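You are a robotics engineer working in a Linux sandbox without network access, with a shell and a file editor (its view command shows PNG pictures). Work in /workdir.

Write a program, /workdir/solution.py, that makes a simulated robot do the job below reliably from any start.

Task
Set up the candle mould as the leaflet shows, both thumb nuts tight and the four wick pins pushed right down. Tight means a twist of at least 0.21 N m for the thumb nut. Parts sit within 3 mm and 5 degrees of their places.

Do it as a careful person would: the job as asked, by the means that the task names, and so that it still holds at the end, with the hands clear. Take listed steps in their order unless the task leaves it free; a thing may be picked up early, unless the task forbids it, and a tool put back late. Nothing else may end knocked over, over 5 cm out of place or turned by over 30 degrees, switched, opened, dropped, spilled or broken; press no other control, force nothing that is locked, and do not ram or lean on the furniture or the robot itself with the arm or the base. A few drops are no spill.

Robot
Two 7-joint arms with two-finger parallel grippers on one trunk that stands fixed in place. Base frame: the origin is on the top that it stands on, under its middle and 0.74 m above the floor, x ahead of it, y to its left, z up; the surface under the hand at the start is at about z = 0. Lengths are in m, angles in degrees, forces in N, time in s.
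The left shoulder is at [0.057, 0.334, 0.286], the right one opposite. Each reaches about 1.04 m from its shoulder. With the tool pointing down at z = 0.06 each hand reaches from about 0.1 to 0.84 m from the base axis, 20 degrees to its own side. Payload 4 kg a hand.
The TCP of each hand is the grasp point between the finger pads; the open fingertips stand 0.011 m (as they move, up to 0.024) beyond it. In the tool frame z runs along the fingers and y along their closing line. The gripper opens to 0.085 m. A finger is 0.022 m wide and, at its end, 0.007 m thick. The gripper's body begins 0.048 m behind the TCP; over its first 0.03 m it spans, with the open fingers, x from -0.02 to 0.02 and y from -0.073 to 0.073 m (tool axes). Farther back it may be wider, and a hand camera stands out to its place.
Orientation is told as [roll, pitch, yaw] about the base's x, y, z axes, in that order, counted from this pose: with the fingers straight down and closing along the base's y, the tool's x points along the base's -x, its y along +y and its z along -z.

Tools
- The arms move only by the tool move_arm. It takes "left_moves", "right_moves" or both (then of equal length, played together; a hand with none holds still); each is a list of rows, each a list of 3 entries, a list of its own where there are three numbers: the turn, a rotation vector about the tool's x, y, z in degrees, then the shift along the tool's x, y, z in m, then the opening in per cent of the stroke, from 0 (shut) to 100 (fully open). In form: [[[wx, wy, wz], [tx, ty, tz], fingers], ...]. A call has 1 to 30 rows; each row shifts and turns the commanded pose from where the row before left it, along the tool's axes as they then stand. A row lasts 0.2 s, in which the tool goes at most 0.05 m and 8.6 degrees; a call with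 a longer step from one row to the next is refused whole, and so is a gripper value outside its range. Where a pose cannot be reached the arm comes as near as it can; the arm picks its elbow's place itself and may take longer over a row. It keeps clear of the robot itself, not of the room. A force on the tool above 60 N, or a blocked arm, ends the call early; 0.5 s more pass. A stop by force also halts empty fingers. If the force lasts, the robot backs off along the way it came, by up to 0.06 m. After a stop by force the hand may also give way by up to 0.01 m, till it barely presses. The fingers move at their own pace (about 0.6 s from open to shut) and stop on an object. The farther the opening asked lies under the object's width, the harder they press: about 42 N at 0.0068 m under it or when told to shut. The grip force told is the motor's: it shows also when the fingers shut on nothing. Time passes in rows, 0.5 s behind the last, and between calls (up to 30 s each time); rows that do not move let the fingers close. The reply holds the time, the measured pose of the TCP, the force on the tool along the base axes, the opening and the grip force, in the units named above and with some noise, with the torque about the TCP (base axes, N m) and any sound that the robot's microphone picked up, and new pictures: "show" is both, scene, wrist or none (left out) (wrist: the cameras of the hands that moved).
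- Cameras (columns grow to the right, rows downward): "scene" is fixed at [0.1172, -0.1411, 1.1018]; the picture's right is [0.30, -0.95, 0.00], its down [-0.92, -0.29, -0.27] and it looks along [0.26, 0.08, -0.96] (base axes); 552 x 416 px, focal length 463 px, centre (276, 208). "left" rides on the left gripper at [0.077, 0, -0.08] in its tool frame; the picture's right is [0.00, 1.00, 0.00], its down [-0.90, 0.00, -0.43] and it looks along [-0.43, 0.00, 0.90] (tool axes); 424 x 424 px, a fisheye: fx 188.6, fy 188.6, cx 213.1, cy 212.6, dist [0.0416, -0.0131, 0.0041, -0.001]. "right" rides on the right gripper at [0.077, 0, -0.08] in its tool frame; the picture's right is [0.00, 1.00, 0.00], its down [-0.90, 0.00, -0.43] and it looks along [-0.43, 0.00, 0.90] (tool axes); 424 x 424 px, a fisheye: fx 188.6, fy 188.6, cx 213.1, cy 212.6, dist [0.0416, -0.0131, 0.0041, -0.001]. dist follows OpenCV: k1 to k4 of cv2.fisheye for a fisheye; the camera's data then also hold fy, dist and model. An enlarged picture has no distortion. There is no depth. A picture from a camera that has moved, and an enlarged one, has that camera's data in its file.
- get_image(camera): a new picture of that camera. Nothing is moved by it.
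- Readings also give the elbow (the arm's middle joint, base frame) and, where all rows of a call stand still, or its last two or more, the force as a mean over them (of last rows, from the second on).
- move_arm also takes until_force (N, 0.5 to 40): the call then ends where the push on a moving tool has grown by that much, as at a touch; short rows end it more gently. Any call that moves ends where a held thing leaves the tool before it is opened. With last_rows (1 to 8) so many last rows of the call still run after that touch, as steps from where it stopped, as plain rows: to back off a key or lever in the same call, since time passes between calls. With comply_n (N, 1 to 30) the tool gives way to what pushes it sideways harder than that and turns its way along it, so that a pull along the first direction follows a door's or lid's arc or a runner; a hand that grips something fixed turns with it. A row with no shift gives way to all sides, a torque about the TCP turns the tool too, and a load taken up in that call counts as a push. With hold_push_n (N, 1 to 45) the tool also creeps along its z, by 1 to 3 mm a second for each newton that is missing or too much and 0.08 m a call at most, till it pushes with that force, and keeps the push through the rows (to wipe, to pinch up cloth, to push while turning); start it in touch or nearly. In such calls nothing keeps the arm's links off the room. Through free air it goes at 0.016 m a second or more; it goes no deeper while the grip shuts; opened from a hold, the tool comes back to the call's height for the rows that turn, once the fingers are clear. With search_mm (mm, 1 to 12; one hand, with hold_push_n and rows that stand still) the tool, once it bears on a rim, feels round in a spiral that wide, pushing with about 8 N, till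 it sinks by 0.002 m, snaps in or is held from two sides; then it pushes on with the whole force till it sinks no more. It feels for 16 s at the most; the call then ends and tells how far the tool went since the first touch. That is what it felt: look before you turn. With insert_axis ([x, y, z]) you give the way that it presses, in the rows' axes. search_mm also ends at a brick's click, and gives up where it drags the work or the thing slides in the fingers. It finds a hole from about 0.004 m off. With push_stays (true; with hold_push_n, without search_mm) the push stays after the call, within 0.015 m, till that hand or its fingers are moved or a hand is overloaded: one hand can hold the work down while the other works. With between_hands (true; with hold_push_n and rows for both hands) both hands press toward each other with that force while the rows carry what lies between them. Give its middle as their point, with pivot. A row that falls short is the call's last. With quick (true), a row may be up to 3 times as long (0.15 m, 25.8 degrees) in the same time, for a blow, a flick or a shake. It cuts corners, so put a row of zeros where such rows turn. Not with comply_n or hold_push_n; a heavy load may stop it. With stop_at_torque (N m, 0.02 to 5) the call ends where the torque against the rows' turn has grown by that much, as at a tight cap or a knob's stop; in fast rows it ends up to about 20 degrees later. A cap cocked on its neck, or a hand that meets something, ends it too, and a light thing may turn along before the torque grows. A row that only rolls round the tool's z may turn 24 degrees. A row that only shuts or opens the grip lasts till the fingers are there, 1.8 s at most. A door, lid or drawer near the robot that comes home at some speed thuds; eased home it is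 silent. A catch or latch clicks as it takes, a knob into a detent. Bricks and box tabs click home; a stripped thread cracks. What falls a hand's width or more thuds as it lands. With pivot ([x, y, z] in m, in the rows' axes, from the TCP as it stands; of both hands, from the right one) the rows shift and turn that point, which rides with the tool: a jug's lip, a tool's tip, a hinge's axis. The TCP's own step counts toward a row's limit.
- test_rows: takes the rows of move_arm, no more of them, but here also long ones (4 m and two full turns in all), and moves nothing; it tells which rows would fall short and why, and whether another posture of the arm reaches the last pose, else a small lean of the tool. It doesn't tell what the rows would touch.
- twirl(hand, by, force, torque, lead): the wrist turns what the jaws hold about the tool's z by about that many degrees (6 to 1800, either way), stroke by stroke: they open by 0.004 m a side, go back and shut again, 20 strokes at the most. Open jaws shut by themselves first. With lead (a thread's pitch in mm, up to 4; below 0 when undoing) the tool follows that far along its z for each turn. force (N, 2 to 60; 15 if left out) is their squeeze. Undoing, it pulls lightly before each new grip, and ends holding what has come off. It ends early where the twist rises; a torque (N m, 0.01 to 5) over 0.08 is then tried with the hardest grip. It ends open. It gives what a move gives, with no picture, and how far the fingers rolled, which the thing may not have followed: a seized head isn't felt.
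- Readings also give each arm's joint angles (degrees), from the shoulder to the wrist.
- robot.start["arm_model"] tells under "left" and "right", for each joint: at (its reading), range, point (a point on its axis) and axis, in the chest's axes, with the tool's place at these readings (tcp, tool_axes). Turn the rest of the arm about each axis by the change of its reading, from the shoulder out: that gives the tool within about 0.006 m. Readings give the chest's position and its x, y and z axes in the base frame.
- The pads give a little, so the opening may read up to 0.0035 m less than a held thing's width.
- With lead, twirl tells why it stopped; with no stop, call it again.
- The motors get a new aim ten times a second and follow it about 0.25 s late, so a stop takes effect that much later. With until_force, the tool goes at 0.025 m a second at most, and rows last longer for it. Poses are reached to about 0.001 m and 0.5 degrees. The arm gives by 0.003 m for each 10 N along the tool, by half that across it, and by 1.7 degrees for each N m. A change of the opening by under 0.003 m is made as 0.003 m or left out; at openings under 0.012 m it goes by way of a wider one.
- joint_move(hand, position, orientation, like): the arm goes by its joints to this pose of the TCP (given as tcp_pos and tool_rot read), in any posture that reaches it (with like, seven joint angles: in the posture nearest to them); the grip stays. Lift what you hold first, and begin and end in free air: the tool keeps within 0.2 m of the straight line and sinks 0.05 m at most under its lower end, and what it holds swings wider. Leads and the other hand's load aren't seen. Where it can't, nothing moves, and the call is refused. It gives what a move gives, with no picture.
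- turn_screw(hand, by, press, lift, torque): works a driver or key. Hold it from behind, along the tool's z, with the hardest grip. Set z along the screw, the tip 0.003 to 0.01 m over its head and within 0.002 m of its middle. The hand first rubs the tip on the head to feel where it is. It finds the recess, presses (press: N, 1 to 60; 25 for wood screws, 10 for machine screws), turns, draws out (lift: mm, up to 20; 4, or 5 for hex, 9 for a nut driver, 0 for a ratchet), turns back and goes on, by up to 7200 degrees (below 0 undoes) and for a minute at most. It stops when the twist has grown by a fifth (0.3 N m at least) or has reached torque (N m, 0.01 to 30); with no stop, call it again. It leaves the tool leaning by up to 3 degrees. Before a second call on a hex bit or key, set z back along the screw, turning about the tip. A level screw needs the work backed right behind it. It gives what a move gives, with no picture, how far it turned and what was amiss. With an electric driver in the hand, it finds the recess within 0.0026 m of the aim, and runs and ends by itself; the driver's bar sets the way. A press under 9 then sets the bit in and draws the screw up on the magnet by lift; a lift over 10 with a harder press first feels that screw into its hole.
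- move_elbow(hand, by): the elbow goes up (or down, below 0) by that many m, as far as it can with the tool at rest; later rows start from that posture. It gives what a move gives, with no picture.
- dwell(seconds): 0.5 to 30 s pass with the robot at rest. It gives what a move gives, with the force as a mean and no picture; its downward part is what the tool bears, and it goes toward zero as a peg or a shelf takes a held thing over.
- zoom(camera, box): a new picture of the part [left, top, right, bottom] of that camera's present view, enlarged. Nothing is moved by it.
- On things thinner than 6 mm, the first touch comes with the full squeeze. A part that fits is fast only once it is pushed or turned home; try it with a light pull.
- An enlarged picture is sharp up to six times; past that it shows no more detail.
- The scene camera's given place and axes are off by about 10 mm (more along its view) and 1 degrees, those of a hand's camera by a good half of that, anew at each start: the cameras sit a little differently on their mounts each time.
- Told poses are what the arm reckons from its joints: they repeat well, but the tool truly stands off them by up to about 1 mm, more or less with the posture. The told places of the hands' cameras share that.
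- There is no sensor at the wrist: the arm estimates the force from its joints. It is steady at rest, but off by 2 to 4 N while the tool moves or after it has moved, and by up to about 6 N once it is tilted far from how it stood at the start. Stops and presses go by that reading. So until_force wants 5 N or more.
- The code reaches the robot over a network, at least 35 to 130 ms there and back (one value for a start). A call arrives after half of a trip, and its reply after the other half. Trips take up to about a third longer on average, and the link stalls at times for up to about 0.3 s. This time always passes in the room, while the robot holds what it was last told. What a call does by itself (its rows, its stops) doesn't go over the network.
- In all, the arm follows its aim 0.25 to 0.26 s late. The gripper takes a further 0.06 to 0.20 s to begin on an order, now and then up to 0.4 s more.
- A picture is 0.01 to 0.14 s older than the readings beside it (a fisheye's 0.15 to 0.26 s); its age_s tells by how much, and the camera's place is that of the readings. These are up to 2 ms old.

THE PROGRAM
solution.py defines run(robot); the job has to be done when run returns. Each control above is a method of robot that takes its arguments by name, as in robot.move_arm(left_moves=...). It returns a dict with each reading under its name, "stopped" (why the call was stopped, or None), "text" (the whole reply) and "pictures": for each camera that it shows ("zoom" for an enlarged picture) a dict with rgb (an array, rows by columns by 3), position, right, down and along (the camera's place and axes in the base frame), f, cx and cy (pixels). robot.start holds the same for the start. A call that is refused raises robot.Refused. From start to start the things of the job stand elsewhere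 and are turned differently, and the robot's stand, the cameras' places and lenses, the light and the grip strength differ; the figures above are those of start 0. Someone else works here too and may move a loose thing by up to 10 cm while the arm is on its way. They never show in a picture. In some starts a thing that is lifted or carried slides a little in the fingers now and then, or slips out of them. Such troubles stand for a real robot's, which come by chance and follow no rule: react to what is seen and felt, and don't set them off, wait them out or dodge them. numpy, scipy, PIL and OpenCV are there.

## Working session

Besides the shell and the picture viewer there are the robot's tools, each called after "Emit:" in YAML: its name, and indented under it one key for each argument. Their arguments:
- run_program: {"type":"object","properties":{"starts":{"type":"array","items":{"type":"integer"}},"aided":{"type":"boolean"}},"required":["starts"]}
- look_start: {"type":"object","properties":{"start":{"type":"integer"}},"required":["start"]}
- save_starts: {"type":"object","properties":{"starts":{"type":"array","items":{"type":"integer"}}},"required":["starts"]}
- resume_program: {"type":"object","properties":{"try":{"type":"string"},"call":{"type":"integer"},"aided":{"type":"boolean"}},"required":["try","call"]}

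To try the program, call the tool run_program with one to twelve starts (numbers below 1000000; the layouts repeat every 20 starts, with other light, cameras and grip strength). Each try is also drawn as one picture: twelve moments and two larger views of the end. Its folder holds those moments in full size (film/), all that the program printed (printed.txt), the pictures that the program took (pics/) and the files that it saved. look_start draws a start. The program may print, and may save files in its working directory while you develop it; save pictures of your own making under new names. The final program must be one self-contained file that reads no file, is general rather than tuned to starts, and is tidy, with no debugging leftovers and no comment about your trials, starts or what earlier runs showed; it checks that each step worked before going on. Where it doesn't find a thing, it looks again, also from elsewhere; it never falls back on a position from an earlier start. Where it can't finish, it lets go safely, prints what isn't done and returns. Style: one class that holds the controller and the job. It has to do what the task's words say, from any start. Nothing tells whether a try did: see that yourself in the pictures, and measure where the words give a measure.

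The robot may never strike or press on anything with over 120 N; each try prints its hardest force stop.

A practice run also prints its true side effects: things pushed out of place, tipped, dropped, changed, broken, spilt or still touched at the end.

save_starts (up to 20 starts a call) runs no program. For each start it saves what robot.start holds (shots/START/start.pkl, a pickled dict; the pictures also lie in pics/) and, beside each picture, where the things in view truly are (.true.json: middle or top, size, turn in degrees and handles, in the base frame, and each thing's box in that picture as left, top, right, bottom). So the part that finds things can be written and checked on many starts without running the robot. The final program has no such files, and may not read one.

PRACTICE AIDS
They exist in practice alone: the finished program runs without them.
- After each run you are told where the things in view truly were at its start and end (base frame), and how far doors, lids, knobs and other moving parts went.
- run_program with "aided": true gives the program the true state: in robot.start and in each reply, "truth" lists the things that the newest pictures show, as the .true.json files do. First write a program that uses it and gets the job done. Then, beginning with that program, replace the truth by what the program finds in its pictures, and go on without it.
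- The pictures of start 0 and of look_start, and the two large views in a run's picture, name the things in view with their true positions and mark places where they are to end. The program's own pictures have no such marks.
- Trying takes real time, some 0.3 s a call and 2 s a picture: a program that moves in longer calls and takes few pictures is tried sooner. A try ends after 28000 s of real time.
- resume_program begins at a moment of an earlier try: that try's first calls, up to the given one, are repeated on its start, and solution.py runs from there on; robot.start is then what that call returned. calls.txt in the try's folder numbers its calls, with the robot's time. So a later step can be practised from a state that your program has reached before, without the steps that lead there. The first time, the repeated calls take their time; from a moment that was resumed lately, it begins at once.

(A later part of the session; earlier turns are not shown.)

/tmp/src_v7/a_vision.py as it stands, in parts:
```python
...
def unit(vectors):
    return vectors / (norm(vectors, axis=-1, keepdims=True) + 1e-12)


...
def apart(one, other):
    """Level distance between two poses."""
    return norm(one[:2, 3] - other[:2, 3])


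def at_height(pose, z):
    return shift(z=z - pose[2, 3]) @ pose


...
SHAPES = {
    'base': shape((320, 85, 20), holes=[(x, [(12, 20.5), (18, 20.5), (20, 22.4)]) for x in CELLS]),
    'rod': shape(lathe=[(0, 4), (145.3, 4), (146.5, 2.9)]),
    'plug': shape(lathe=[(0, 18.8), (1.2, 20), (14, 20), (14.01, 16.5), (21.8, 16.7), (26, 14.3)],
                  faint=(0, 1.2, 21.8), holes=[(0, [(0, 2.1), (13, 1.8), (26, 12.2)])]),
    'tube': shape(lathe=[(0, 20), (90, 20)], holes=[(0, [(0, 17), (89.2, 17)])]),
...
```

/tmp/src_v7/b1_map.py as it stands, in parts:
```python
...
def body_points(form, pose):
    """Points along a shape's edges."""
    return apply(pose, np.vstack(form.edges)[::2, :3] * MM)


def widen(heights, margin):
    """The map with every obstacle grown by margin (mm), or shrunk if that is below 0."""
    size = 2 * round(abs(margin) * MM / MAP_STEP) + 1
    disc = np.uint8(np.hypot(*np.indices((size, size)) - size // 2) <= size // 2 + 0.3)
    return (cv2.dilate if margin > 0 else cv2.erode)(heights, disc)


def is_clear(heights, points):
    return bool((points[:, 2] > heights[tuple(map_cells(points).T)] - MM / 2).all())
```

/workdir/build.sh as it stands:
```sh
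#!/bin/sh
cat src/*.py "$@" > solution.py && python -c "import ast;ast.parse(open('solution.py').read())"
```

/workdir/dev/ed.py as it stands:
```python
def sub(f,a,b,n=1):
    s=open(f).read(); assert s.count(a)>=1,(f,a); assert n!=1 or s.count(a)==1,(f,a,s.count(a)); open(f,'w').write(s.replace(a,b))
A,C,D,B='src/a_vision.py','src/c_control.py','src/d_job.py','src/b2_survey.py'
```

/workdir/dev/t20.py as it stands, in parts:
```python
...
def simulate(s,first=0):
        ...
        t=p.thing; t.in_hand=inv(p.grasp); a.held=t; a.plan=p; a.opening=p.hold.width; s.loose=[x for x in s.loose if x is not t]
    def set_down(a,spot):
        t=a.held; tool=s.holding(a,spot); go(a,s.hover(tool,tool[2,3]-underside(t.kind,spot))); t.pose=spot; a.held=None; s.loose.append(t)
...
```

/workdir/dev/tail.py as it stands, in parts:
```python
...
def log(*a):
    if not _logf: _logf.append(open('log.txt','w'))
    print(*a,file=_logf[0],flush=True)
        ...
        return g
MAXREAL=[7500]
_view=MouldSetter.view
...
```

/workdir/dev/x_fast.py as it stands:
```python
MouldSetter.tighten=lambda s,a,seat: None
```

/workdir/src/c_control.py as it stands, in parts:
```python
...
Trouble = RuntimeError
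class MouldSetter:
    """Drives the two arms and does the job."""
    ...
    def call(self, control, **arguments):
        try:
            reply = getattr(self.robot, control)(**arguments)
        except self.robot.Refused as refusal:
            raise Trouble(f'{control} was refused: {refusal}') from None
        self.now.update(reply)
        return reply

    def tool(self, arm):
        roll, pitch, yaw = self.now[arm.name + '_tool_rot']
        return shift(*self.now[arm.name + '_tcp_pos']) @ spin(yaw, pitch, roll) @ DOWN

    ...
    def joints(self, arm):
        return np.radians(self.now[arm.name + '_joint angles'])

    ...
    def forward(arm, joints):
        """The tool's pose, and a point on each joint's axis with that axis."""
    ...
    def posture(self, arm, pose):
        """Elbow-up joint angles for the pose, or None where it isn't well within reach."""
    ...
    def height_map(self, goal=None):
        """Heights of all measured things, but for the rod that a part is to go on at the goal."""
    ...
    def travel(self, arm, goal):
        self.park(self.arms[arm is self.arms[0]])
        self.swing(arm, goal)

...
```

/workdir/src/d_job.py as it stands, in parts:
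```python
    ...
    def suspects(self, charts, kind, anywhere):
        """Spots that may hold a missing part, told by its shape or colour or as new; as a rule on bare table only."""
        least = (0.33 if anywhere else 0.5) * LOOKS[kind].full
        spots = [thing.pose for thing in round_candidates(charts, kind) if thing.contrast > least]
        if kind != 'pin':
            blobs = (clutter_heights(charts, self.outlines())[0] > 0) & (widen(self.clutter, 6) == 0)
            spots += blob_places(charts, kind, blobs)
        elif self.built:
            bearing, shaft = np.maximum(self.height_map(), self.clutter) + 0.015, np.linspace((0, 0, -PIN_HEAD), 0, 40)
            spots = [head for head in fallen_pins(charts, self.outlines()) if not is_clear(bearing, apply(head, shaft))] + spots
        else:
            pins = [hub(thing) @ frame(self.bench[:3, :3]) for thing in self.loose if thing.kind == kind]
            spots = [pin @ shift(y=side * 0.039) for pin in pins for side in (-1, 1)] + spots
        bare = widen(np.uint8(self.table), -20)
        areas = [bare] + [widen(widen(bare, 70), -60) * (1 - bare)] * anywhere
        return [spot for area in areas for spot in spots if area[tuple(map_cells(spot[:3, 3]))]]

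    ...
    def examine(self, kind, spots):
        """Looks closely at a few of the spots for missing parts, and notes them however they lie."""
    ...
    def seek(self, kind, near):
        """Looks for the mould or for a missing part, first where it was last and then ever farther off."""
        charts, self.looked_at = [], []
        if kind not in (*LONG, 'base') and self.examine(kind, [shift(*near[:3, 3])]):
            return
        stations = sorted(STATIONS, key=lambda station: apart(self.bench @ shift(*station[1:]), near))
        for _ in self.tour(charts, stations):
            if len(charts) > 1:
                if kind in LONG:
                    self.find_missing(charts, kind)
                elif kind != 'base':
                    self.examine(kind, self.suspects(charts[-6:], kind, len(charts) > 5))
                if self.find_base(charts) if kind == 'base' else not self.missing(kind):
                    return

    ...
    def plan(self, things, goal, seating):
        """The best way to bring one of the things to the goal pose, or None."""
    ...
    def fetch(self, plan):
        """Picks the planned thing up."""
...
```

```bash
cd /workdir && rm -f /tmp/sv_*.pkl; ls -d runs/01[789]_* runs/020_* | wc -l; (for r in 020_start139 019_start139 020_start126 020_start100 020_start133 020_start135 020_start136; do python dev/t20.py $r; done > /tmp/o1.txt 2>&1 &) ; for r in 020_start138 020_start146 020_start149 019_start132 019_start137 018_start134; do python dev/t20.py $r; done > /tmp/o2.txt 2>&1; sleep 45; cat /tmp/o1.txt /tmp/o2.txt | cut -c1-330
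```

```text
39
  missing ['pin'] [('pin', [[618, -275], [563, -220], [590, -248], [138, -152], [188, -222]])]
020_start139 5 5 False wall 44.8 leaflet (np.float64(41.5), array([515. , -60.6])) pla1 bar1 tub1 tub1 tub1 tub1 plu3 plu1 plu2 plu1 nut999 nut999 spa273 spa1 pin1 pin1
Traceback (most recent call last):
  File "/workdir/dev/t20.py", line 62, in <module>
    s=cached(run); t=time.process_time(); print(run[-3:],simulate(s),f'{time.process_time()-t:.0f}s',flush=True)
                                                         ~~~~~~~~^^^
  File "/workdir/dev/t20.py", line 52, in simulate
    if (kind,x)==('tube',CELLS[0]): out[0]+='('; s.look_ahead(); out[0]+=')'
                                                 ~~~~~~~~~~~~^^
  File "<string>", line 1782, in look_ahead
  File "<string>", line 1769, in carry_out
TypeError: simulate.<locals>.set_down() got an unexpected keyword argument 'bare'
  missing ['pin'] [('pin', [[564, -220], [138, -152], [606, -272], [576, -246], [188, -222]])]
019_start139 5 5 False wall 45.1 leaflet False pla1 bar1 pin3 tub1 tub1 tub1 tub2 plu4 plu1 plu1 plu1 nut999 nut999 spa273 spa1
Traceback (most recent call last):
  File "/workdir/dev/t20.py", line 62, in <module>
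    s=cached(run); t=time.process_time(); print(run[-3:],simulate(s),f'{time.process_time()-t:.0f}s',flush=True)
                                                         ~~~~~~~~^^^
  File "/workdir/dev/t20.py", line 52, in simulate
    if (kind,x)==('tube',CELLS[0]): out[0]+='('; s.look_ahead(); out[0]+=')'
                                                 ~~~~~~~~~~~~^^
  File "<string>", line 1782, in look_ahead
  File "<string>", line 1769, in carry_out
TypeError: simulate.<locals>.set_down() got an unexpected keyword argument 'bare'
020_start126 5 5 True wall 0.1 leaflet (np.float64(-0.1), array([535.5, 104.8])) pla1 bar1 pin1 pin2 pin2 pin2 tub1 tub2 tub0 tub1 plu1 plu1 plu4 nut999 nut999 spa1 spa84 plu1
Traceback (most recent call last):
  File "/workdir/dev/t20.py", line 62, in <module>
    s=cached(run); t=time.process_time(); print(run[-3:],simulate(s),f'{time.process_time()-t:.0f}s',flush=True)
                                                         ~~~~~~~~^^^
  File "/workdir/dev/t20.py", line 54, in simulate
    a=s.take(kind,s.base@seat_pose(kind,x)); go(a,a.plan.put.above); a.held=None
  File "<string>", line 1759, in take
  File "<string>", line 1769, in carry_out
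TypeError: simulate.<locals>.set_down() got an unexpected keyword argument 'bare'
020_start100 4 4 True wall 0.2 leaflet (np.float64(-0.4), array([ 549. , -114.1])) pla1 bar1 pin1 pin1 pin2 pin1 tub0 tub2 tub1 tub1 plu1 plu3 plu2 plu1 nut999 nut999 spa269 spa2
Traceback (most recent call last):
  File "/workdir/dev/t20.py", line 62, in <module>
    s=cached(run); t=time.process_time(); print(run[-3:],simulate(s),f'{time.process_time()-t:.0f}s',flush=True)
                                                         ~~~~~~~~^^^
  File "/workdir/dev/t20.py", line 54, in simulate
    a=s.take(kind,s.base@seat_pose(kind,x)); go(a,a.plan.put.above); a.held=None
  File "<string>", line 1759, in take
  File "<string>", line 1769, in carry_out
TypeError: simulate.<locals>.set_down() got an unexpected keyword argument 'bare'
020_start133 4 4 True wall 1.5 leaflet (np.float64(1.3), array([512.5, 112. ])) pla1 bar2 pin2 pin2 pin1 pin2 tub1 tub2 tub4 tub1 plu2 plu1 plu1 plu2 nut999 nut999 spa2 spa367
Traceback (most recent call last):
  File "/workdir/dev/t20.py", line 62, in <module>
    s=cached(run); t=time.process_time(); print(run[-3:],simulate(s),f'{time.process_time()-t:.0f}s',flush=True)
                                                         ~~~~~~~~^^^
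  File "/workdir/dev/t20.py", line 54, in simulate
    a=s.take(kind,s.base@seat_pose(kind,x)); go(a,a.plan.put.above); a.held=None
  File "<string>", line 1759, in take
  File "<string>", line 1769, in carry_out
TypeError: simulate.<locals>.set_down() got an unexpected keyword argument 'bare'
020_start135 5 5 True wall -0.2 leaflet (np.float64(5.4), array([521.1, 174.6])) pla0 bar0 pin1 pin2 pin1 pin1 tub3 tub2 tub1 tub1 plu1 plu1 plu2 nut999 nut999 spa90 spa3 plu1
Traceback (most recent call last):
  File "/workdir/dev/t20.py", line 62, in <module>
    s=cached(run); t=time.process_time(); print(run[-3:],simulate(s),f'{time.process_time()-t:.0f}s',flush=True)
                                                         ~~~~~~~~^^^
  File "/workdir/dev/t20.py", line 54, in simulate
    a=s.take(kind,s.base@seat_pose(kind,x)); go(a,a.plan.put.above); a.held=None
  File "<string>", line 1759, in take
  File "<string>", line 1769, in carry_out
TypeError: simulate.<locals>.set_down() got an unexpected keyword argument 'bare'
  missing ['tube'] [('tube', [[230, 272], [368, 312], [492, 292], [238, 96], [240, 44]])]
  missing ['tube'] [('tube', [[230, 272], [368, 312], [492, 292], [238, 96], [240, 44]])]
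020_start136 7 7 True wall 0.1 leaflet (np.float64(2.5), array([536.1,  17.2])) pla1 bar1 pin1 pin1 pin1 pin1 tub2 tub1 tub1 plu1 plu3 plu2 plu1 nut999 nut999 spa131 spa1 tub1
Traceback (most recent call last):
  File "/workdir/dev/t20.py", line 62, in <module>
    s=cached(run); t=time.process_time(); print(run[-3:],simulate(s),f'{time.process_time()-t:.0f}s',flush=True)
                                                         ~~~~~~~~^^^
  File "/workdir/dev/t20.py", line 54, in simulate
    a=s.take(kind,s.base@seat_pose(kind,x)); go(a,a.plan.put.above); a.held=None
  File "<string>", line 1759, in take
  File "<string>", line 1769, in carry_out
TypeError: simulate.<locals>.set_down() got an unexpected keyword argument 'bare'
  missing ['tube'] [('tube', [[254, 336], [464, 346], [412, 430], [240, 138], [240, 86]])]
020_start138 6 6 True wall 1.0 leaflet (np.float64(-0.1), array([531.6,  92.5])) pla2 bar1 pin1 pin1 pin1 pin0 tub2 tub1 tub1 plu1 plu0 plu4 plu5 nut999 nut999 spa170 spa1 tub1
Traceback (most recent call last):
  File "/workdir/dev/t20.py", line 62, in <module>
    s=cached(run); t=time.process_time(); print(run[-3:],simulate(s),f'{time.process_time()-t:.0f}s',flush=True)
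                                                         ~~~~~~~~^^^
  File "/workdir/dev/t20.py", line 54, in simulate
    a=s.take(kind,s.base@seat_pose(kind,x)); go(a,a.plan.put.above); a.held=None
  File "<string>", line 1759, in take
  File "<string>", line 1769, in carry_out
TypeError: simulate.<locals>.set_down() got an unexpected keyword argument 'bare'
020_start146 5 5 True wall 0.2 leaflet (np.float64(-0.0), array([533.7, 105.2])) pla3 bar1 pin0 pin0 pin0 pin0 tub1 tub2 tub1 tub3 plu2 nut999 nut999 spa84 spa1 plu1 plu3 plu2
Traceback (most recent call last):
  File "/workdir/dev/t20.py", line 62, in <module>
    s=cached(run); t=time.process_time(); print(run[-3:],simulate(s),f'{time.process_time()-t:.0f}s',flush=True)
                                                         ~~~~~~~~^^^
  File "/workdir/dev/t20.py", line 54, in simulate
    a=s.take(kind,s.base@seat_pose(kind,x)); go(a,a.plan.put.above); a.held=None
  File "<string>", line 1759, in take
  File "<string>", line 1769, in carry_out
TypeError: simulate.<locals>.set_down() got an unexpected keyword argument 'bare'
020_start149 5 5 True wall 0.4 leaflet (np.float64(3.3), array([529.2, 336.6])) bar0 pin0 pin0 pin1 pin0 tub0 tub1 tub1 tub3 plu2 plu3 plu2 plu2 nut999 nut999 spa429 spa2 pla2
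Traceback (most recent call last):
  File "/workdir/dev/t20.py", line 62, in <module>
    s=cached(run); t=time.process_time(); print(run[-3:],simulate(s),f'{time.process_time()-t:.0f}s',flush=True)
                                                         ~~~~~~~~^^^
  File "/workdir/dev/t20.py", line 54, in simulate
    a=s.take(kind,s.base@seat_pose(kind,x)); go(a,a.plan.put.above); a.held=None
  File "<string>", line 1759, in take
  File "<string>", line 1769, in carry_out
TypeError: simulate.<locals>.set_down() got an unexpected keyword argument 'bare'
019_start132 4 4 True wall -1.7 leaflet (np.float64(2.1), array([ 522.4, -178.4])) pla3 bar2 pin2 pin3 pin2 pin3 tub2 tub2 tub2 tub3 plu4 plu3 plu2 plu2 nut999 nut999 spa2 spa85
Traceback (most recent call last):
  File "/workdir/dev/t20.py", line 62, in <module>
    s=cached(run); t=time.process_time(); print(run[-3:],simulate(s),f'{time.process_time()-t:.0f}s',flush=True)
                                                         ~~~~~~~~^^^
  File "/workdir/dev/t20.py", line 54, in simulate
    a=s.take(kind,s.base@seat_pose(kind,x)); go(a,a.plan.put.above); a.held=None
  File "<string>", line 1759, in take
  File "<string>", line 1769, in carry_out
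TypeError: simulate.<locals>.set_down() got an unexpected keyword argument 'bare'
019_start137 5 5 True wall 0.4 leaflet (np.float64(0.2), array([409.1, -21.6])) pla1 bar2 pin1 pin2 pin1 pin1 tub2 tub2 tub2 plu2 plu1 plu1 plu1 nut999 nut999 spa1 spa241 tub1
Traceback (most recent call last):
  File "/workdir/dev/t20.py", line 62, in <module>
    s=cached(run); t=time.process_time(); print(run[-3:],simulate(s),f'{time.process_time()-t:.0f}s',flush=True)
                                                         ~~~~~~~~^^^
  File "/workdir/dev/t20.py", line 54, in simulate
    a=s.take(kind,s.base@seat_pose(kind,x)); go(a,a.plan.put.above); a.held=None
  File "<string>", line 1759, in take
  File "<string>", line 1769, in carry_out
TypeError: simulate.<locals>.set_down() got an unexpected keyword argument 'bare'
018_start134 4 4 True wall -0.1 leaflet (np.float64(-0.0), array([536.7,  -7.9])) pla1 bar1 pin2 pin2 pin1 pin3 tub1 tub2 tub2 tub0 plu2 plu3 plu1 plu2 nut999 nut999 spa0 spa206
Traceback (most recent call last):
  File "/workdir/dev/t20.py", line 62, in <module>
    s=cached(run); t=time.process_time(); print(run[-3:],simulate(s),f'{time.process_time()-t:.0f}s',flush=True)
                                                         ~~~~~~~~^^^
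  File "/workdir/dev/t20.py", line 52, in simulate
    if (kind,x)==('tube',CELLS[0]): out[0]+='('; s.look_ahead(); out[0]+=')'
                                                 ~~~~~~~~~~~~^^
  File "<string>", line 1782, in look_ahead
  File "<string>", line 1769, in carry_out
TypeError: simulate.<locals>.set_down() got an unexpected keyword argument 'bare'
```

```bash
cd /workdir && python - <<'E'
exec(open('dev/ed.py').read())
sub(D,"""        areas = [bare] + [widen(widen(bare, 70), -60) * (1 - bare)] * anywhere
""","""        areas = [bare] + [widen(bare, 80) - bare] * anywhere
""")
sub(D,"""                    self.examine(kind, self.suspects(charts[-6:], kind, len(charts) > 5))
""","""                    spots = self.suspects(charts[-6:], kind, len(charts) > 4)
                    self.examine(kind, sorted(spots, key=lambda spot: apart(spot, near) > 0.3))
""")
sub('dev/t20.py',"def set_down(a,spot):","def set_down(a,spot,bare=False):")
E
(for r in 020_start139 020_start126 020_start100 020_start133 020_start135 020_start136; do python dev/t20.py $r; done > /tmp/o1.txt 2>&1 &) ; for r in 020_start138 020_start146 020_start149 019_start132 019_start137 018_start134; do python dev/t20.py $r; done > /tmp/o2.txt 2>&1; sleep 100; cat /tmp/o1.txt /tmp/o2.txt | cut -c1-330 | tail -20
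```

```text
139  | plu l5 l0 l0 l5 | tub( Tl10bar[443.  -53.8]+ Tl15/15spacer[ 263.1 -120.2]) l0 l1 l1+++ l2 | pla r3++ | spa r0 l2++ | bar l0+ | nut r1++ r1 | pin r0 r0 NONE(no pin is to be seen) NONE(no pin is to be seen) 51s
126  | plu l6 r3 Tr9/15plug[275. 340.] r0 Tl10/-15tube[225.7 408.9] Tl17/-30plug[144.6 386.8] l5 | tub() l0 l1 l1 r2 | pla r4 | spa l2 l4/15 | bar l2 | nut l1 Tl9/-15nut[373.8 -63.9] l0 | pin r2+ r0 r0 r4/-15 64s
100  | plu r5 r0 l1 Tl14/-15plug[232. 358.] l5 | tub( Tl19/-15spacer[301.5  35.4]) l0 l0 l0 l0 | pla l2 | spa l0 l3 | bar l4 | nut l0 l1 | pin r1 r0 r1 r1 52s
133  | plu l5 l1 l2 Tr17/15plug[182.7 349.8] l6+ | tub( Tl10bar[471.2  53.4]) l1 l1 l1 l4/15 | pla l1 | spa l0 r2 | bar l2 | nut l0 l4 | pin r1 r0 r1 r1 56s
135  | plu l12 l1 l1 Tr20/-30plug[ 86.2 249.5] r5 | tub() l1 l0 l1 l1 | pla l4 | spa l1 r6/-15++ | bar r0 | nut r1 r1 | pin r0 r0 r0 r1 50s
136  | plu l5 r2 Tl11/-15plug[631.5 284.5] l0 Tl21/-15plug[270. 362.] l12 | tub( Tr20/-15spacer[ 430.3 -423.3]) r1 l1 l0 r5/-15 | pla r5 | spa r0 r1 | bar r0 | nut l2 Tl10/-15nut[ 385.6 -194.9] l0 | pin r1 r0 r1 r1 84s
138  | plu l5 l1 l12 Tr16/-15plug[150.4 284.1] l6 | tub() l1 l1 r5/15 l8/-30 | pla l4 | spa l3 r3 | bar r0 | nut r1 r3 | pin r0 r0 r0 r1 46s
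146  | plu l6 r5+ Tr9/15plug[272. 340.] r0 Tl11/-15tube[223.9 408.3] Tl17/-30plug[145.5 384.7] l6 | tub() l0 l1 l1 l1 | pla l4 | spa l1 l4/15 | bar l1 | nut l1 Tl10/-15nut[372.  -63.3] l0 | pin l1 r2+ r0 r4/-15 65s
149  | plu l13 l2 l5 Tl38/-30plug[171.7 418.3] l5 | tub() l1 l1 l1 l1 | pla l4/-10 | spa l1 l13/-30 | bar l1 | nut l1 Tr10nut[265.2 227.7] l2 | pin l0 l0 l0 l1 55s
132  | plu l5 l1 l2 r7 | tub() r0 r0 r1 l1 | pla l6/-10 | spa r1 l5/-15 | bar l1 | nut l1 Tl9/15nut[ 297.9 -328.5] l0 | pin r1 r0 r1 r1 48s
137  | plu r6 r1 l12+ Tl15/-15plug[293.7 315.5] l5 | tub( Tl8bar[374.6   1.5]) l0 l1 l2 r9/-30+ | pla r3 | spa r2 l10/-30+ | bar l1+ | nut l0 l1 | pin r2 r0 r1 r1 56s
134  | plu r12 r1 r0 l6 | tub( Tr17spacer[ 446.5 -495. ]+) r1 r1 l1 r5/15 | pla r1 | spa r1 r3/-15 | bar r5 | nut r1 l2 | pin r1 r0 r1 r1 56s
```

```bash
cd /workdir && for d in runs/01[6789]_* runs/020_*; do n=$(grep -c "^  choose" $d/log.txt 2>/dev/null); s=$(grep "^!! \(fetch\|aim\|lower\|engage\|line_up\|set_down\|take\|travel\).*slipped" $d/log.txt | awk '{print $5}' | uniq -c | awk '{printf "%s ",$2}'); m=$(grep -c "^!! fetch.*not where" $d/log.txt); l=$(grep -c "left the tool" $d/log.txt); echo -n "${d:5:3}_${d:14} n$n L$l M$m $s; "; done; echo; python dev/mock.py 019_start132 3 0.25 2>&1 | tail -5 | cut -c1-300
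```

```text
016_106 n0 L0 M0 ; 016_110 n0 L0 M0 ; 016_111 n0 L0 M0 ; 016_118 n0 L0 M0 ; 017_120 n0 L0 M0 ; 017_121 n0 L0 M0 ; 017_122 n0 L0 M0 ; 017_123 n0 L0 M0 ; 017_124 n0 L0 M0 ; 017_125 n0 L0 M2 ; 017_126 n0 L1 M0 ; 017_127 n0 L0 M0 ; 017_128 n0 L0 M1 ; 017_129 n0 L0 M0 ; 017_130 n0 L0 M0 ; 017_131 n0 L0 M0 ; 018_132 n3 L0 M0 ; 018_133 n8 L2 M0 plug ; 018_134 n18 L0 M0 ; 018_135 n6 L1 M0 plug ; 018_136 n14 L2 M2 ; 018_138 n7 L0 M0 ; 018_139 n9 L0 M0 ; 018_146 n19 L0 M1 ; 018_149 n8 L0 M0 ; 019_132 n20 L0 M1 ; 019_133 n0 L0 M0 ; 019_135 n0 L0 M0 ; 019_136 n19 L0 M3 ; 019_137 n20 L0 M1 ; 019_138 n24 L0 M0 ; 019_139 n13 L3 M0 spacer tube ; 019_146 n26 L0 M2 ; 019_149 n27 L0 M0 ; 020_100 n25 L2 M0 plug ; 020_126 n23 L2 M2 plug plate ; 020_133 n19 L1 M0 plug ; 020_135 n19 L0 M0 ; 020_136 n28 L3 M2 tube spacer ; 020_138 n21 L0 M1 ; 020_139 n19 L2 M2 pin ; 020_146 n22 L0 M0 ; 020_149 n19 L0 M0 ; 
!! ('pin', -30) the pin has slipped out

!! ('pin', -30) the pin is not on its seat
 r0   r1   Tr40/-90pin[ 200.  -474.7] lean 88 [24s] l14/-60pin[ 233.1 -197.5] lean 88 [22s]
built 18 {'locate': 45, 'look_in_hand': 87, 'locate_base': 30, 'inspect': 29, 'identify': 1, 'triangulate': 7}
```

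```bash
cd /workdir && cat > dev/x_drop.py <<'E'
START=int(os.getcwd().split('start')[-1])
DROPS={142:{'plug':(2,5),'tube':(3,),'pin':(2,)},145:{'plug':(4,),'tube':(2,5),'plate':(1,),'spacer':(2,)},148:{'plug':(3,),'tube':(4,),'bar':(1,),'pin':(3,)}}.get(START,{})
_fetch=MouldSetter.fetch; _n={}; _rng=np.random.default_rng(START)
def _drop(s,plan):
    _fetch(s,plan); k=plan.thing.kind; _n[k]=_n.get(k,0)+1; a=plan.arm
    if _n[k] in DROPS.get(k,()):
        j0=s.joints(a); j1=plan.put.joints
        for f in list(_rng.uniform(.1,.9,4))+[0]:
            p=s.forward(a,j0+(j1-j0)*f)[0]
            if s.posture(a,p) is not None and is_clear(widen(s.height_map(),14),body_points(SHAPES[k],p@a.held.in_hand)): break
        if f: s.travel(a,p)
        way=s.tool(a)[:3,:3].T@unit((s.forward(a,j0+(j1-j0)*(f+.05))[0][:3,3]-p[:3,3])*(1,1,0))*.018
        s.call('move_arm',**{a.name+'_moves':[[[0,0,0],way.tolist(),0 if i<1 else min(100,(a.held.width+12)/.85)] for i in range(4)]}); a.opening=a.held.width+12
        s.call('dwell',seconds=3); log('DROPPED',k,s.tool(a)[:3,3]*1000)
        a.held=None; s.lost.append((k,at_height(s.tool(a),.012)))
        r=s.robot.get_image(camera='scene'); log('TRUTH',[(t['name'],t.get('centre'),t.get('foot_top_z')) for t in r['truth'] if k in t['name']])
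        raise Trouble('dropped on purpose')
MouldSetter.fetch=_drop
E
sed -i 's/^MAXREAL=\[7500\]/MAXREAL=[6000]/' dev/tail.py; sh build.sh dev/tail.py dev/x_drop.py dev/x_fast.py && rm -rf runs/01[0-6]_*/pics runs/017_*/pics; df -h . | tail -1
```

```text
/dev/vda        252G   15G   67G  19% /
```

Emit:
run_program:
  starts: [100,126,133,135,136,139,142,145,148]
  aided: true

```text
start 100: the program ran to its end; ended at 1452 s after 854 calls; force stops 0; side effects: none; picture: runs/021_start100/film.png
truly, at the start (base frame, m): mould base middle [0.385, -0.04, 0.083], turned -89.0 degrees; silicone plug middle [0.203, 0.024, 0.013], turned 124.0 degrees; mould tube middle [0.264, 0.1, 0.045], turned 3.0 degrees; wick pin middle [0.441, -0.292, 0.084], turned -90.0 degrees; silicone plug middle [0.2, 0.194, 0.013], turned 34.0 degrees; mould tube middle [0.398, 0.214, 0.045], turned 1.0 degrees; wick pin middle [0.441, -0.331, 0.084], turned -90.0 degrees; silicone plug middle [0.232, 0.36, 0.013], turned 62.0 degrees; mould tube middle [0.573, 0.207, 0.045], turned 45.0 degrees; wick pin middle [0.442, -0.37, 0.084], turned -90.0 degrees; silicone plug middle [0.385, 0.374, 0.013], turned -57.0 degrees; mould tube middle [0.302, 0.265, 0.045], turned -175.0 degrees; wick pin middle [0.442, -0.409, 0.084], turned -90.0 degrees; pouring plate middle [0.19, -0.206, 0.007], turned -89.0 degrees; pin guide bar middle [0.475, -0.05, 0.017], turned -90.0 degrees; spacer middle [0.338, -0.231, 0.01], turned 49.0 degrees
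truly, at the end (base frame, m): mould base middle [0.385, -0.04, 0.083], turned -89.0 degrees; silicone plug middle [0.387, -0.13, 0.025], turned 175.0 degrees; mould tube middle [0.388, -0.13, 0.071], turned -5.0 degrees; wick pin middle [0.387, -0.13, 0.097], turned -88.0 degrees; silicone plug middle [0.384, -0.01, 0.025], turned -25.0 degrees; mould tube middle [0.386, -0.07, 0.071], turned -75.0 degrees; wick pin middle [0.387, -0.07, 0.097], turned -89.0 degrees; silicone plug middle [0.383, 0.05, 0.025], turned 87.0 degrees; mould tube middle [0.383, 0.05, 0.071], turned -13.0 degrees; wick pin middle [0.385, -0.011, 0.097], turned -87.0 degrees; silicone plug middle [0.386, -0.071, 0.025], turned -86.0 degrees; mould tube middle [0.384, -0.01, 0.071], turned -81.0 degrees; wick pin middle [0.384, 0.049, 0.097], turned -48.0 degrees; pouring plate middle [0.385, -0.04, 0.118], turned -89.0 degrees; pin guide bar middle [0.386, -0.04, 0.149], turned -89.0 degrees; spacer middle [0.382, 0.098, 0.134], turned 40.0 degrees
built 18 MB 425

start 126: the program ran to its end; ended at 1271 s after 789 calls; force stops 0; side effects: none; picture: runs/021_start126/film.png
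truly, at the start (base frame, m): mould base middle [0.354, 0.138, 0.083], turned -93.0 degrees; silicone plug middle [0.144, 0.387, 0.013], turned -135.0 degrees; mould tube middle [0.225, 0.407, 0.045], turned 127.0 degrees; wick pin middle [0.441, -0.142, 0.084], turned -90.0 degrees; silicone plug middle [0.274, 0.34, 0.013], turned -93.0 degrees; mould tube middle [0.385, 0.364, 0.045], turned -97.0 degrees; wick pin middle [0.441, -0.181, 0.084], turned -90.0 degrees; silicone plug middle [0.114, 0.229, 0.013], turned -152.0 degrees; mould tube middle [0.373, 0.467, 0.045], turned -70.0 degrees; wick pin middle [0.441, -0.22, 0.084], turned -90.0 degrees; silicone plug middle [0.561, 0.426, 0.013], turned 127.0 degrees; mould tube middle [0.483, 0.336, 0.045], turned 95.0 degrees; wick pin middle [0.441, -0.259, 0.084], turned -90.0 degrees; pouring plate middle [0.255, 0.1, 0.019], turned -90.0 degrees; pin guide bar middle [0.462, 0.104, 0.017], turned -93.0 degrees; spacer middle [0.209, -0.336, 0.01], turned -97.0 degrees
truly, at the end (base frame, m): mould base middle [0.354, 0.138, 0.083], turned -93.0 degrees; silicone plug middle [0.359, 0.228, 0.025], turned -2.0 degrees; mould tube middle [0.359, 0.227, 0.071], turned 84.0 degrees; wick pin middle [0.353, 0.109, 0.097], turned -82.0 degrees; silicone plug middle [0.356, 0.168, 0.025], turned -145.0 degrees; mould tube middle [0.356, 0.168, 0.071], turned -150.0 degrees; wick pin middle [0.356, 0.169, 0.097], turned -53.0 degrees; silicone plug middle [0.353, 0.108, 0.025], turned -157.0 degrees; mould tube middle [0.35, 0.048, 0.071], turned -80.0 degrees; wick pin middle [0.35, 0.049, 0.097], turned -78.0 degrees; silicone plug middle [0.35, 0.048, 0.025], turned 112.0 degrees; mould tube middle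 [0.353, 0.108, 0.071], turned 92.0 degrees; wick pin middle [0.359, 0.229, 0.097], turned -82.0 degrees; pouring plate middle [0.354, 0.138, 0.118], turned -93.0 degrees; pin guide bar middle [0.355, 0.139, 0.149], turned -93.0 degrees; spacer middle [0.361, 0.277, 0.134], turned -30.0 degrees
built 18 MB 413

start 133: the program ran to its end; ended at 1282 s after 816 calls; force stops 0; side effects: none; picture: runs/021_start133/film.png
truly, at the start (base frame, m): mould base middle [0.392, 0.076, 0.083], turned -92.0 degrees; silicone plug middle [0.17, 0.105, 0.013], turned 102.0 degrees; mould tube middle [0.378, 0.389, 0.045], turned 7.0 degrees; wick pin middle [0.441, -0.192, 0.084], turned -90.0 degrees; silicone plug middle [0.182, 0.35, 0.013], turned -161.0 degrees; mould tube middle [0.532, 0.417, 0.045], turned 14.0 degrees; wick pin middle [0.441, -0.231, 0.084], turned -90.0 degrees; silicone plug middle [0.305, 0.463, 0.013], turned 166.0 degrees; mould tube middle [0.268, 0.334, 0.045], turned 105.0 degrees; wick pin middle [0.441, -0.27, 0.084], turned -90.0 degrees; silicone plug middle [0.345, 0.316, 0.013], turned -99.0 degrees; mould tube middle [0.45, 0.455, 0.045], turned 122.0 degrees; wick pin middle [0.441, -0.309, 0.084], turned -90.0 degrees; pouring plate middle [0.255, 0.05, 0.019], turned -90.0 degrees; pin guide bar middle [0.469, 0.053, 0.017], turned -91.0 degrees; spacer middle [0.342, -0.336, 0.01], turned -42.0 degrees
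truly, at the end (base frame, m): mould base middle [0.391, 0.076, 0.083], turned -92.0 degrees; silicone plug middle [0.389, -0.015, 0.025], turned 140.0 degrees; mould tube middle [0.391, 0.045, 0.071], turned -25.0 degrees; wick pin middle [0.391, 0.046, 0.097], turned -82.0 degrees; silicone plug middle [0.392, 0.105, 0.025], turned 136.0 degrees; mould tube middle [0.389, -0.015, 0.071], turned -88.0 degrees; wick pin middle [0.393, 0.106, 0.097], turned -82.0 degrees; silicone plug middle [0.395, 0.165, 0.025], turned 131.0 degrees; mould tube middle [0.394, 0.166, 0.071], turned 73.0 degrees; wick pin middle [0.389, -0.014, 0.097], turned -51.0 degrees; silicone plug middle [0.391, 0.046, 0.025], turned 179.0 degrees; mould tube middle [0.393, 0.105, 0.071], turned 110.0 degrees; wick pin middle [0.394, 0.166, 0.097], turned -92.0 degrees; pouring plate middle [0.391, 0.075, 0.118], turned -92.0 degrees; pin guide bar middle [0.392, 0.076, 0.149], turned -92.0 degrees; spacer middle [0.396, 0.214, 0.134], turned -55.0 degrees
built 18 MB 419

start 135: the program ran to its end; ended at 1161 s after 744 calls; force stops 0; side effects: none; picture: runs/021_start135/film.png
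truly, at the start (base frame, m): mould base middle [0.353, 0.11, 0.083], turned 93.0 degrees; silicone plug middle [0.145, 0.08, 0.013], turned 87.0 degrees; mould tube middle [0.494, 0.46, 0.045], turned -80.0 degrees; wick pin middle [0.441, -0.092, 0.084], turned -90.0 degrees; silicone plug middle [0.086, 0.249, 0.013], turned -81.0 degrees; mould tube middle [0.328, 0.308, 0.045], turned 179.0 degrees; wick pin middle [0.441, -0.131, 0.084], turned -90.0 degrees; silicone plug middle [0.35, 0.388, 0.013], turned -161.0 degrees; mould tube middle [0.346, 0.56, 0.045], turned -157.0 degrees; wick pin middle [0.441, -0.17, 0.084], turned -90.0 degrees; silicone plug middle [0.449, 0.347, 0.013], turned 34.0 degrees; mould tube middle [0.292, 0.463, 0.045], turned 144.0 degrees; wick pin middle [0.441, -0.209, 0.084], turned -90.0 degrees; pouring plate middle [0.255, 0.15, 0.019], turned -90.0 degrees; pin guide bar middle [0.475, 0.15, 0.017], turned -90.0 degrees; spacer middle [0.64, -0.066, 0.01], turned -68.0 degrees
truly, at the end (base frame, m): mould base middle [0.353, 0.11, 0.083], turned 93.0 degrees; silicone plug middle [0.355, 0.08, 0.025], turned 140.0 degrees; mould tube middle [0.355, 0.08, 0.071], turned -91.0 degrees; wick pin middle [0.359, 0.02, 0.097], turned -77.0 degrees; silicone plug middle [0.348, 0.2, 0.025], turned 162.0 degrees; mould tube middle [0.358, 0.02, 0.071], turned -177.0 degrees; wick pin middle [0.356, 0.08, 0.097], turned -84.0 degrees; silicone plug middle [0.352, 0.14, 0.025], turned -165.0 degrees; mould tube middle [0.349, 0.199, 0.071], turned -174.0 degrees; wick pin middle [0.353, 0.14, 0.097], turned -86.0 degrees; silicone plug middle [0.358, 0.02, 0.025], turned 27.0 degrees; mould tube middle [0.352, 0.14, 0.071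], turned 138.0 degrees; wick pin middle [0.349, 0.2, 0.097], turned -25.0 degrees; pouring plate middle [0.353, 0.11, 0.118], turned -87.0 degrees; pin guide bar middle [0.354, 0.11, 0.149], turned -87.0 degrees; spacer middle [0.346, 0.249, 0.134], turned -13.0 degrees
built 18 MB 409

start 136: the program ran to its end; ended at 1208 s after 675 calls; force stops 0; side effects: none; picture: runs/021_start136/film.png
truly, at the start (base frame, m): mould base middle [0.349, 0.069, 0.083], turned -87.0 degrees; silicone plug middle [0.271, 0.364, 0.013], turned 123.0 degrees; mould tube middle [0.368, 0.311, 0.045], turned -41.0 degrees; wick pin middle [0.441, -0.192, 0.084], turned -90.0 degrees; silicone plug middle [0.634, 0.285, 0.013], turned -22.0 degrees; mould tube middle [0.068, 0.222, 0.045], turned 117.0 degrees; wick pin middle [0.441, -0.231, 0.084], turned -90.0 degrees; silicone plug middle [0.163, 0.035, 0.013], turned -146.0 degrees; mould tube middle [0.231, 0.271, 0.045], turned 102.0 degrees; wick pin middle [0.441, -0.27, 0.084], turned -90.0 degrees; silicone plug middle [0.177, 0.193, 0.013], turned -39.0 degrees; mould tube middle [0.492, 0.293, 0.045], turned 177.0 degrees; wick pin middle [0.441, -0.309, 0.084], turned -90.0 degrees; pouring plate middle [0.255, 0.05, 0.019], turned -90.0 degrees; pin guide bar middle [0.464, 0.054, 0.017], turned -85.0 degrees; spacer middle [0.431, -0.424, 0.01], turned -117.0 degrees
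truly, at the end (base frame, m): mould base middle [0.349, 0.069, 0.083], turned -87.0 degrees; silicone plug middle [0.345, 0.16, 0.025], turned 126.0 degrees; mould tube middle [0.35, 0.04, 0.071], turned -47.0 degrees; wick pin middle [0.442, -0.191, 0.083], turned -90.0 degrees; silicone plug middle [0.348, 0.1, 0.025], turned -35.0 degrees; mould tube middle [0.345, 0.16, 0.071], turned 70.0 degrees; wick pin middle [0.442, -0.232, 0.083], turned -90.0 degrees; silicone plug middle [0.353, -0.02, 0.025], turned -102.0 degrees; mould tube middle [0.347, 0.1, 0.071], turned 114.0 degrees; wick pin middle [0.441, -0.27, 0.084], turned -90.0 degrees; silicone plug middle [0.35, 0.04, 0.025], turned -68.0 degrees; mould tube middle [0.353, -0.021, 0.071], turned 168.0 degrees; wick pin middle [0.441, -0.309, 0.084], turned -90.0 degrees; pouring plate middle [0.349, 0.07, 0.118], turned -87.0 degrees; pin guide bar middle [0.348, 0.07, 0.149], turned -87.0 degrees; spacer middle [0.343, 0.207, 0.134], turned 36.0 degrees
Stopped: no nut can be reached. Not done: 1 x nut, 4 x pin
built 13 MB 507

start 139: the program ran to its end; ended at 1116 s after 711 calls; force stops 0; side effects: none; picture: runs/021_start139/film.png
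truly, at the start (base frame, m): mould base middle [0.346, -0.078, 0.083], turned 141.0 degrees; silicone plug middle [0.197, -0.237, 0.013], turned 18.0 degrees; mould tube middle [0.106, -0.01, 0.045], turned 162.0 degrees; wick pin middle [0.589, -0.248, 0.084], turned -45.0 degrees; silicone plug middle [0.342, 0.249, 0.013], turned -27.0 degrees; mould tube middle [0.179, 0.08, 0.045], turned 34.0 degrees; wick pin middle [0.617, -0.276, 0.084], turned -45.0 degrees; silicone plug middle [0.161, -0.069, 0.013], turned 70.0 degrees; mould tube middle [0.21, 0.145, 0.045], turned 139.0 degrees; wick pin middle [0.644, -0.303, 0.084], turned -45.0 degrees; silicone plug middle [0.126, -0.139, 0.013], turned -43.0 degrees; mould tube middle [0.01, 0.101, 0.045], turned 39.0 degrees; wick pin middle [0.672, -0.331, 0.084], turned -45.0 degrees; pouring plate middle [0.3, -0.427, 0.007], turned -62.0 degrees; pin guide bar middle [0.442, -0.053, 0.017], turned -45.0 degrees; spacer middle [0.497, -0.261, 0.01], turned -179.0 degrees
truly, at the end (base frame, m): mould base middle [0.347, -0.078, 0.083], turned 141.0 degrees; silicone plug middle [0.37, -0.097, 0.025], turned 59.0 degrees; mould tube middle [0.277, -0.02, 0.071], turned 161.0 degrees; wick pin middle [0.416, -0.134, 0.097], turned -14.0 degrees; silicone plug middle [0.277, -0.02, 0.025], turned -56.0 degrees; mould tube middle [0.37, -0.097, 0.071], turned 15.0 degrees; wick pin middle [0.37, -0.096, 0.097], turned -14.0 degrees; silicone plug middle [0.324, -0.059, 0.025], turned 95.0 degrees; mould tube middle [0.417, -0.135, 0.071], turned 94.0 degrees; wick pin middle [0.323, -0.058, 0.097], turned -14.0 degrees; silicone plug middle [0.416, -0.135, 0.025], turned 8.0 degrees; mould tube middle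 [0.323, -0.059, 0.071], turned 90.0 degrees; wick pin middle [0.277, -0.02, 0.097], turned 46.0 degrees; pouring plate middle [0.347, -0.078, 0.118], turned -39.0 degrees; pin guide bar middle [0.347, -0.077, 0.149], turned -39.0 degrees; spacer middle [0.453, -0.165, 0.134], turned -158.0 degrees
built 18 MB 426

start 142: the program ran to its end; ended at 2713 s after 1450 calls; force stops 0; side effects: mould pin2 is still touched; picture: runs/021_start142/film.png
truly, at the start (base frame, m): mould base middle [0.394, 0.028, 0.083], turned -93.0 degrees; silicone plug middle [0.208, 0.25, 0.013], turned -5.0 degrees; mould tube middle [0.378, 0.291, 0.045], turned -35.0 degrees; wick pin middle [0.441, -0.192, 0.084], turned -90.0 degrees; silicone plug middle [0.206, 0.4, 0.013], turned 92.0 degrees; mould tube middle [0.15, 0.164, 0.045], turned 38.0 degrees; wick pin middle [0.441, -0.231, 0.084], turned -90.0 degrees; silicone plug middle [0.578, 0.294, 0.013], turned -173.0 degrees; mould tube middle [0.461, 0.402, 0.045], turned 28.0 degrees; wick pin middle [0.441, -0.27, 0.084], turned -90.0 degrees; silicone plug middle [0.308, 0.414, 0.013], turned 165.0 degrees; mould tube middle [0.484, 0.277, 0.045], turned -124.0 degrees; wick pin middle [0.441, -0.309, 0.084], turned -90.0 degrees; pouring plate middle [0.097, -0.072, 0.007], turned 88.0 degrees; pin guide bar middle [0.475, 0.05, 0.017], turned -90.0 degrees; spacer middle [0.217, -0.058, 0.01], turned 18.0 degrees
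truly, at the end (base frame, m): mould base middle [0.393, 0.027, 0.083], turned -93.0 degrees; silicone plug middle [0.392, -0.004, 0.025], turned -67.0 degrees; mould tube middle [0.392, -0.005, 0.071], turned -36.0 degrees; wick pin middle [0.464, -0.091, 0.005], turned -167.0 degrees; silicone plug middle [0.395, 0.056, 0.025], turned 97.0 degrees; mould tube middle [0.395, 0.057, 0.071], turned 26.0 degrees; wick pin middle [0.392, -0.003, 0.097], turned -83.0 degrees; mould tube middle [0.398, 0.115, 0.071], turned 72.0 degrees; wick pin middle [0.396, 0.057, 0.102], turned -72.0 degrees; silicone plug middle [0.398, 0.116, 0.025], turned -167.0 degrees; mould tube middle [0.39, -0.064, 0.071], turned -176.0 degrees; wick pin middle [0.391, -0.063, 0.097], turned -83.0 degrees; pouring plate middle [0.393, 0.026, 0.118], turned 87.0 degrees; pin guide bar middle [0.394, 0.027, 0.149], turned -93.0 degrees; spacer middle [0.4, 0.165, 0.134], turned -45.0 degrees; thumb nut middle [0.387, -0.111, 0.168], turned 52.0 degrees
end
    reply = self.call('move_arm', **{arm.name + '_moves': rows[first:first + 30]}, **options)
  File "solution.py", line 970, in call
    reply = getattr(self.robot, control)(**arguments)
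  File "solution.py", line 2019, in g
    if time.time()-_t0>MAXREAL[0]: raise SystemExit('real time is up')
                                   ^^^^^^^^^^^^^^^^^^^^^^^^^^^^^^^^^^^
SystemExit: real time is up

built 16 MB 726

start 145: the program ran to its end; ended at 1067 s after 581 calls; force stops 0; side effects: none; picture: runs/021_start145/film.png
truly, at the start (base frame, m): mould base middle [0.324, -0.011, 0.083], turned -84.0 degrees; silicone plug middle [0.084, -0.062, 0.013], turned 135.0 degrees; mould tube middle [0.377, 0.215, 0.045], turned -126.0 degrees; wick pin middle [0.391, -0.242, 0.084], turned -90.0 degrees; silicone plug middle [0.154, 0.233, 0.013], turned -163.0 degrees; mould tube middle [0.453, 0.274, 0.045], turned -28.0 degrees; wick pin middle [0.391, -0.281, 0.084], turned -90.0 degrees; silicone plug middle [0.196, 0.343, 0.013], turned -113.0 degrees; mould tube middle [0.404, 0.425, 0.045], turned 53.0 degrees; wick pin middle [0.392, -0.32, 0.084], turned -90.0 degrees; silicone plug middle [0.24, 0.271, 0.013], turned 115.0 degrees; mould tube middle [0.304, 0.355, 0.045], turned -80.0 degrees; wick pin middle [0.392, -0.359, 0.084], turned -90.0 degrees; pouring plate middle [0.205, 0.0, 0.019], turned -90.0 degrees; pin guide bar middle [0.425, 0.0, 0.017], turned -90.0 degrees; spacer middle [0.183, -0.224, 0.01], turned -105.0 degrees
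truly, at the end (base frame, m): mould base middle [0.324, -0.011, 0.083], turned -84.0 degrees; silicone plug middle [0.333, -0.101, 0.025], turned -180.0 degrees; mould tube middle [0.333, -0.101, 0.071], turned -141.0 degrees; wick pin middle [0.391, -0.242, 0.084], turned -90.0 degrees; silicone plug middle [0.327, -0.041, 0.025], turned 134.0 degrees; mould tube middle [0.315, 0.079, 0.071], turned 158.0 degrees; wick pin middle [0.391, -0.281, 0.084], turned -90.0 degrees; silicone plug middle [0.316, 0.079, 0.025], turned 129.0 degrees; mould tube middle [0.327, -0.041, 0.071], turned 49.0 degrees; wick pin middle [0.392, -0.32, 0.084], turned -90.0 degrees; silicone plug middle [0.321, 0.018, 0.025], turned 101.0 degrees; mould tube middle [0.321, 0.018, 0.071], turned -94.0 degrees; wick pin middle [0.392, -0.359, 0.084], turned -90.0 degrees; pouring plate middle [0.266, -0.008, 0.02], turned -86.0 degrees; pin guide bar middle [0.464, 0.22, 0.005], turned 0.0 degrees; spacer middle [0.183, -0.224, 0.01], turned -105.0 degrees
Stopped: no plate can be reached. Not done: 1 x plate, 2 x spacer, 1 x bar, 2 x nut, 4 x pin
built 8 MB 409

start 148: the program ran to its end; ended at 2768 s after 1972 calls; force stops 0; side effects: none; picture: runs/021_start148/film.png
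truly, at the start (base frame, m): mould base middle [0.374, 0.082, 0.083], turned -86.0 degrees; silicone plug middle [0.399, 0.471, 0.013], turned 32.0 degrees; mould tube middle [0.598, 0.363, 0.045], turned -117.0 degrees; wick pin middle [0.441, -0.192, 0.084], turned -90.0 degrees; silicone plug middle [0.183, 0.28, 0.013], turned -15.0 degrees; mould tube middle [0.235, 0.405, 0.045], turned -142.0 degrees; wick pin middle [0.441, -0.231, 0.084], turned -90.0 degrees; silicone plug middle [0.38, 0.304, 0.013], turned -88.0 degrees; mould tube middle [0.464, 0.32, 0.045], turned 12.0 degrees; wick pin middle [0.441, -0.27, 0.084], turned -90.0 degrees; silicone plug middle [0.481, 0.452, 0.013], turned -153.0 degrees; mould tube middle [0.316, 0.399, 0.045], turned 147.0 degrees; wick pin middle [0.442, -0.309, 0.084], turned -90.0 degrees; pouring plate middle [0.22, 0.085, 0.013], turned 78.0 degrees; pin guide bar middle [0.466, 0.052, 0.017], turned -86.0 degrees; spacer middle [0.176, -0.303, 0.01], turned 24.0 degrees
truly, at the end (base frame, m): mould base middle [0.373, 0.082, 0.083], turned -86.0 degrees; silicone plug middle [0.371, 0.111, 0.025], turned 23.0 degrees; mould tube middle [0.371, 0.111, 0.071], turned -113.0 degrees; wick pin middle [0.441, -0.192, 0.084], turned -90.0 degrees; silicone plug middle [0.376, 0.051, 0.025], turned -30.0 degrees; mould tube middle [0.367, 0.172, 0.071], turned -107.0 degrees; wick pin middle [0.441, -0.231, 0.084], turned -90.0 degrees; silicone plug middle [0.38, -0.008, 0.025], turned -84.0 degrees; mould tube middle [0.38, -0.008, 0.071], turned -34.0 degrees; wick pin middle [0.441, -0.27, 0.084], turned -90.0 degrees; silicone plug middle [0.367, 0.172, 0.025], turned 21.0 degrees; mould tube middle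 [0.376, 0.051, 0.071], turned 42.0 degrees; wick pin middle [0.442, -0.309, 0.084], turned -90.0 degrees; pouring plate middle [0.374, 0.082, 0.118], turned 94.0 degrees; pin guide bar middle [0.434, 0.069, 0.005], turned -87.0 degrees; spacer middle [0.363, 0.219, 0.134], turned 24.0 degrees
^^^^^^^^^^
  File "solution.py", line 2085, in g
    try: r=f(self,*a,**k)
           ~^^^^^^^^^^^^^
  File "solution.py", line 1955, in persist
    self.seek(kind, near)
    ~~~~~~~~~^^^^^^^^^^^^
  File "solution.py", line 2129, in _seek
    if _truth['sk']>MAXSEEK[0]: raise SystemExit('too many seeks')
                                ^^^^^^^^^^^^^^^^^^^^^^^^^^^^^^^^^^
SystemExit: too many seeks

built 11 MB 719
```

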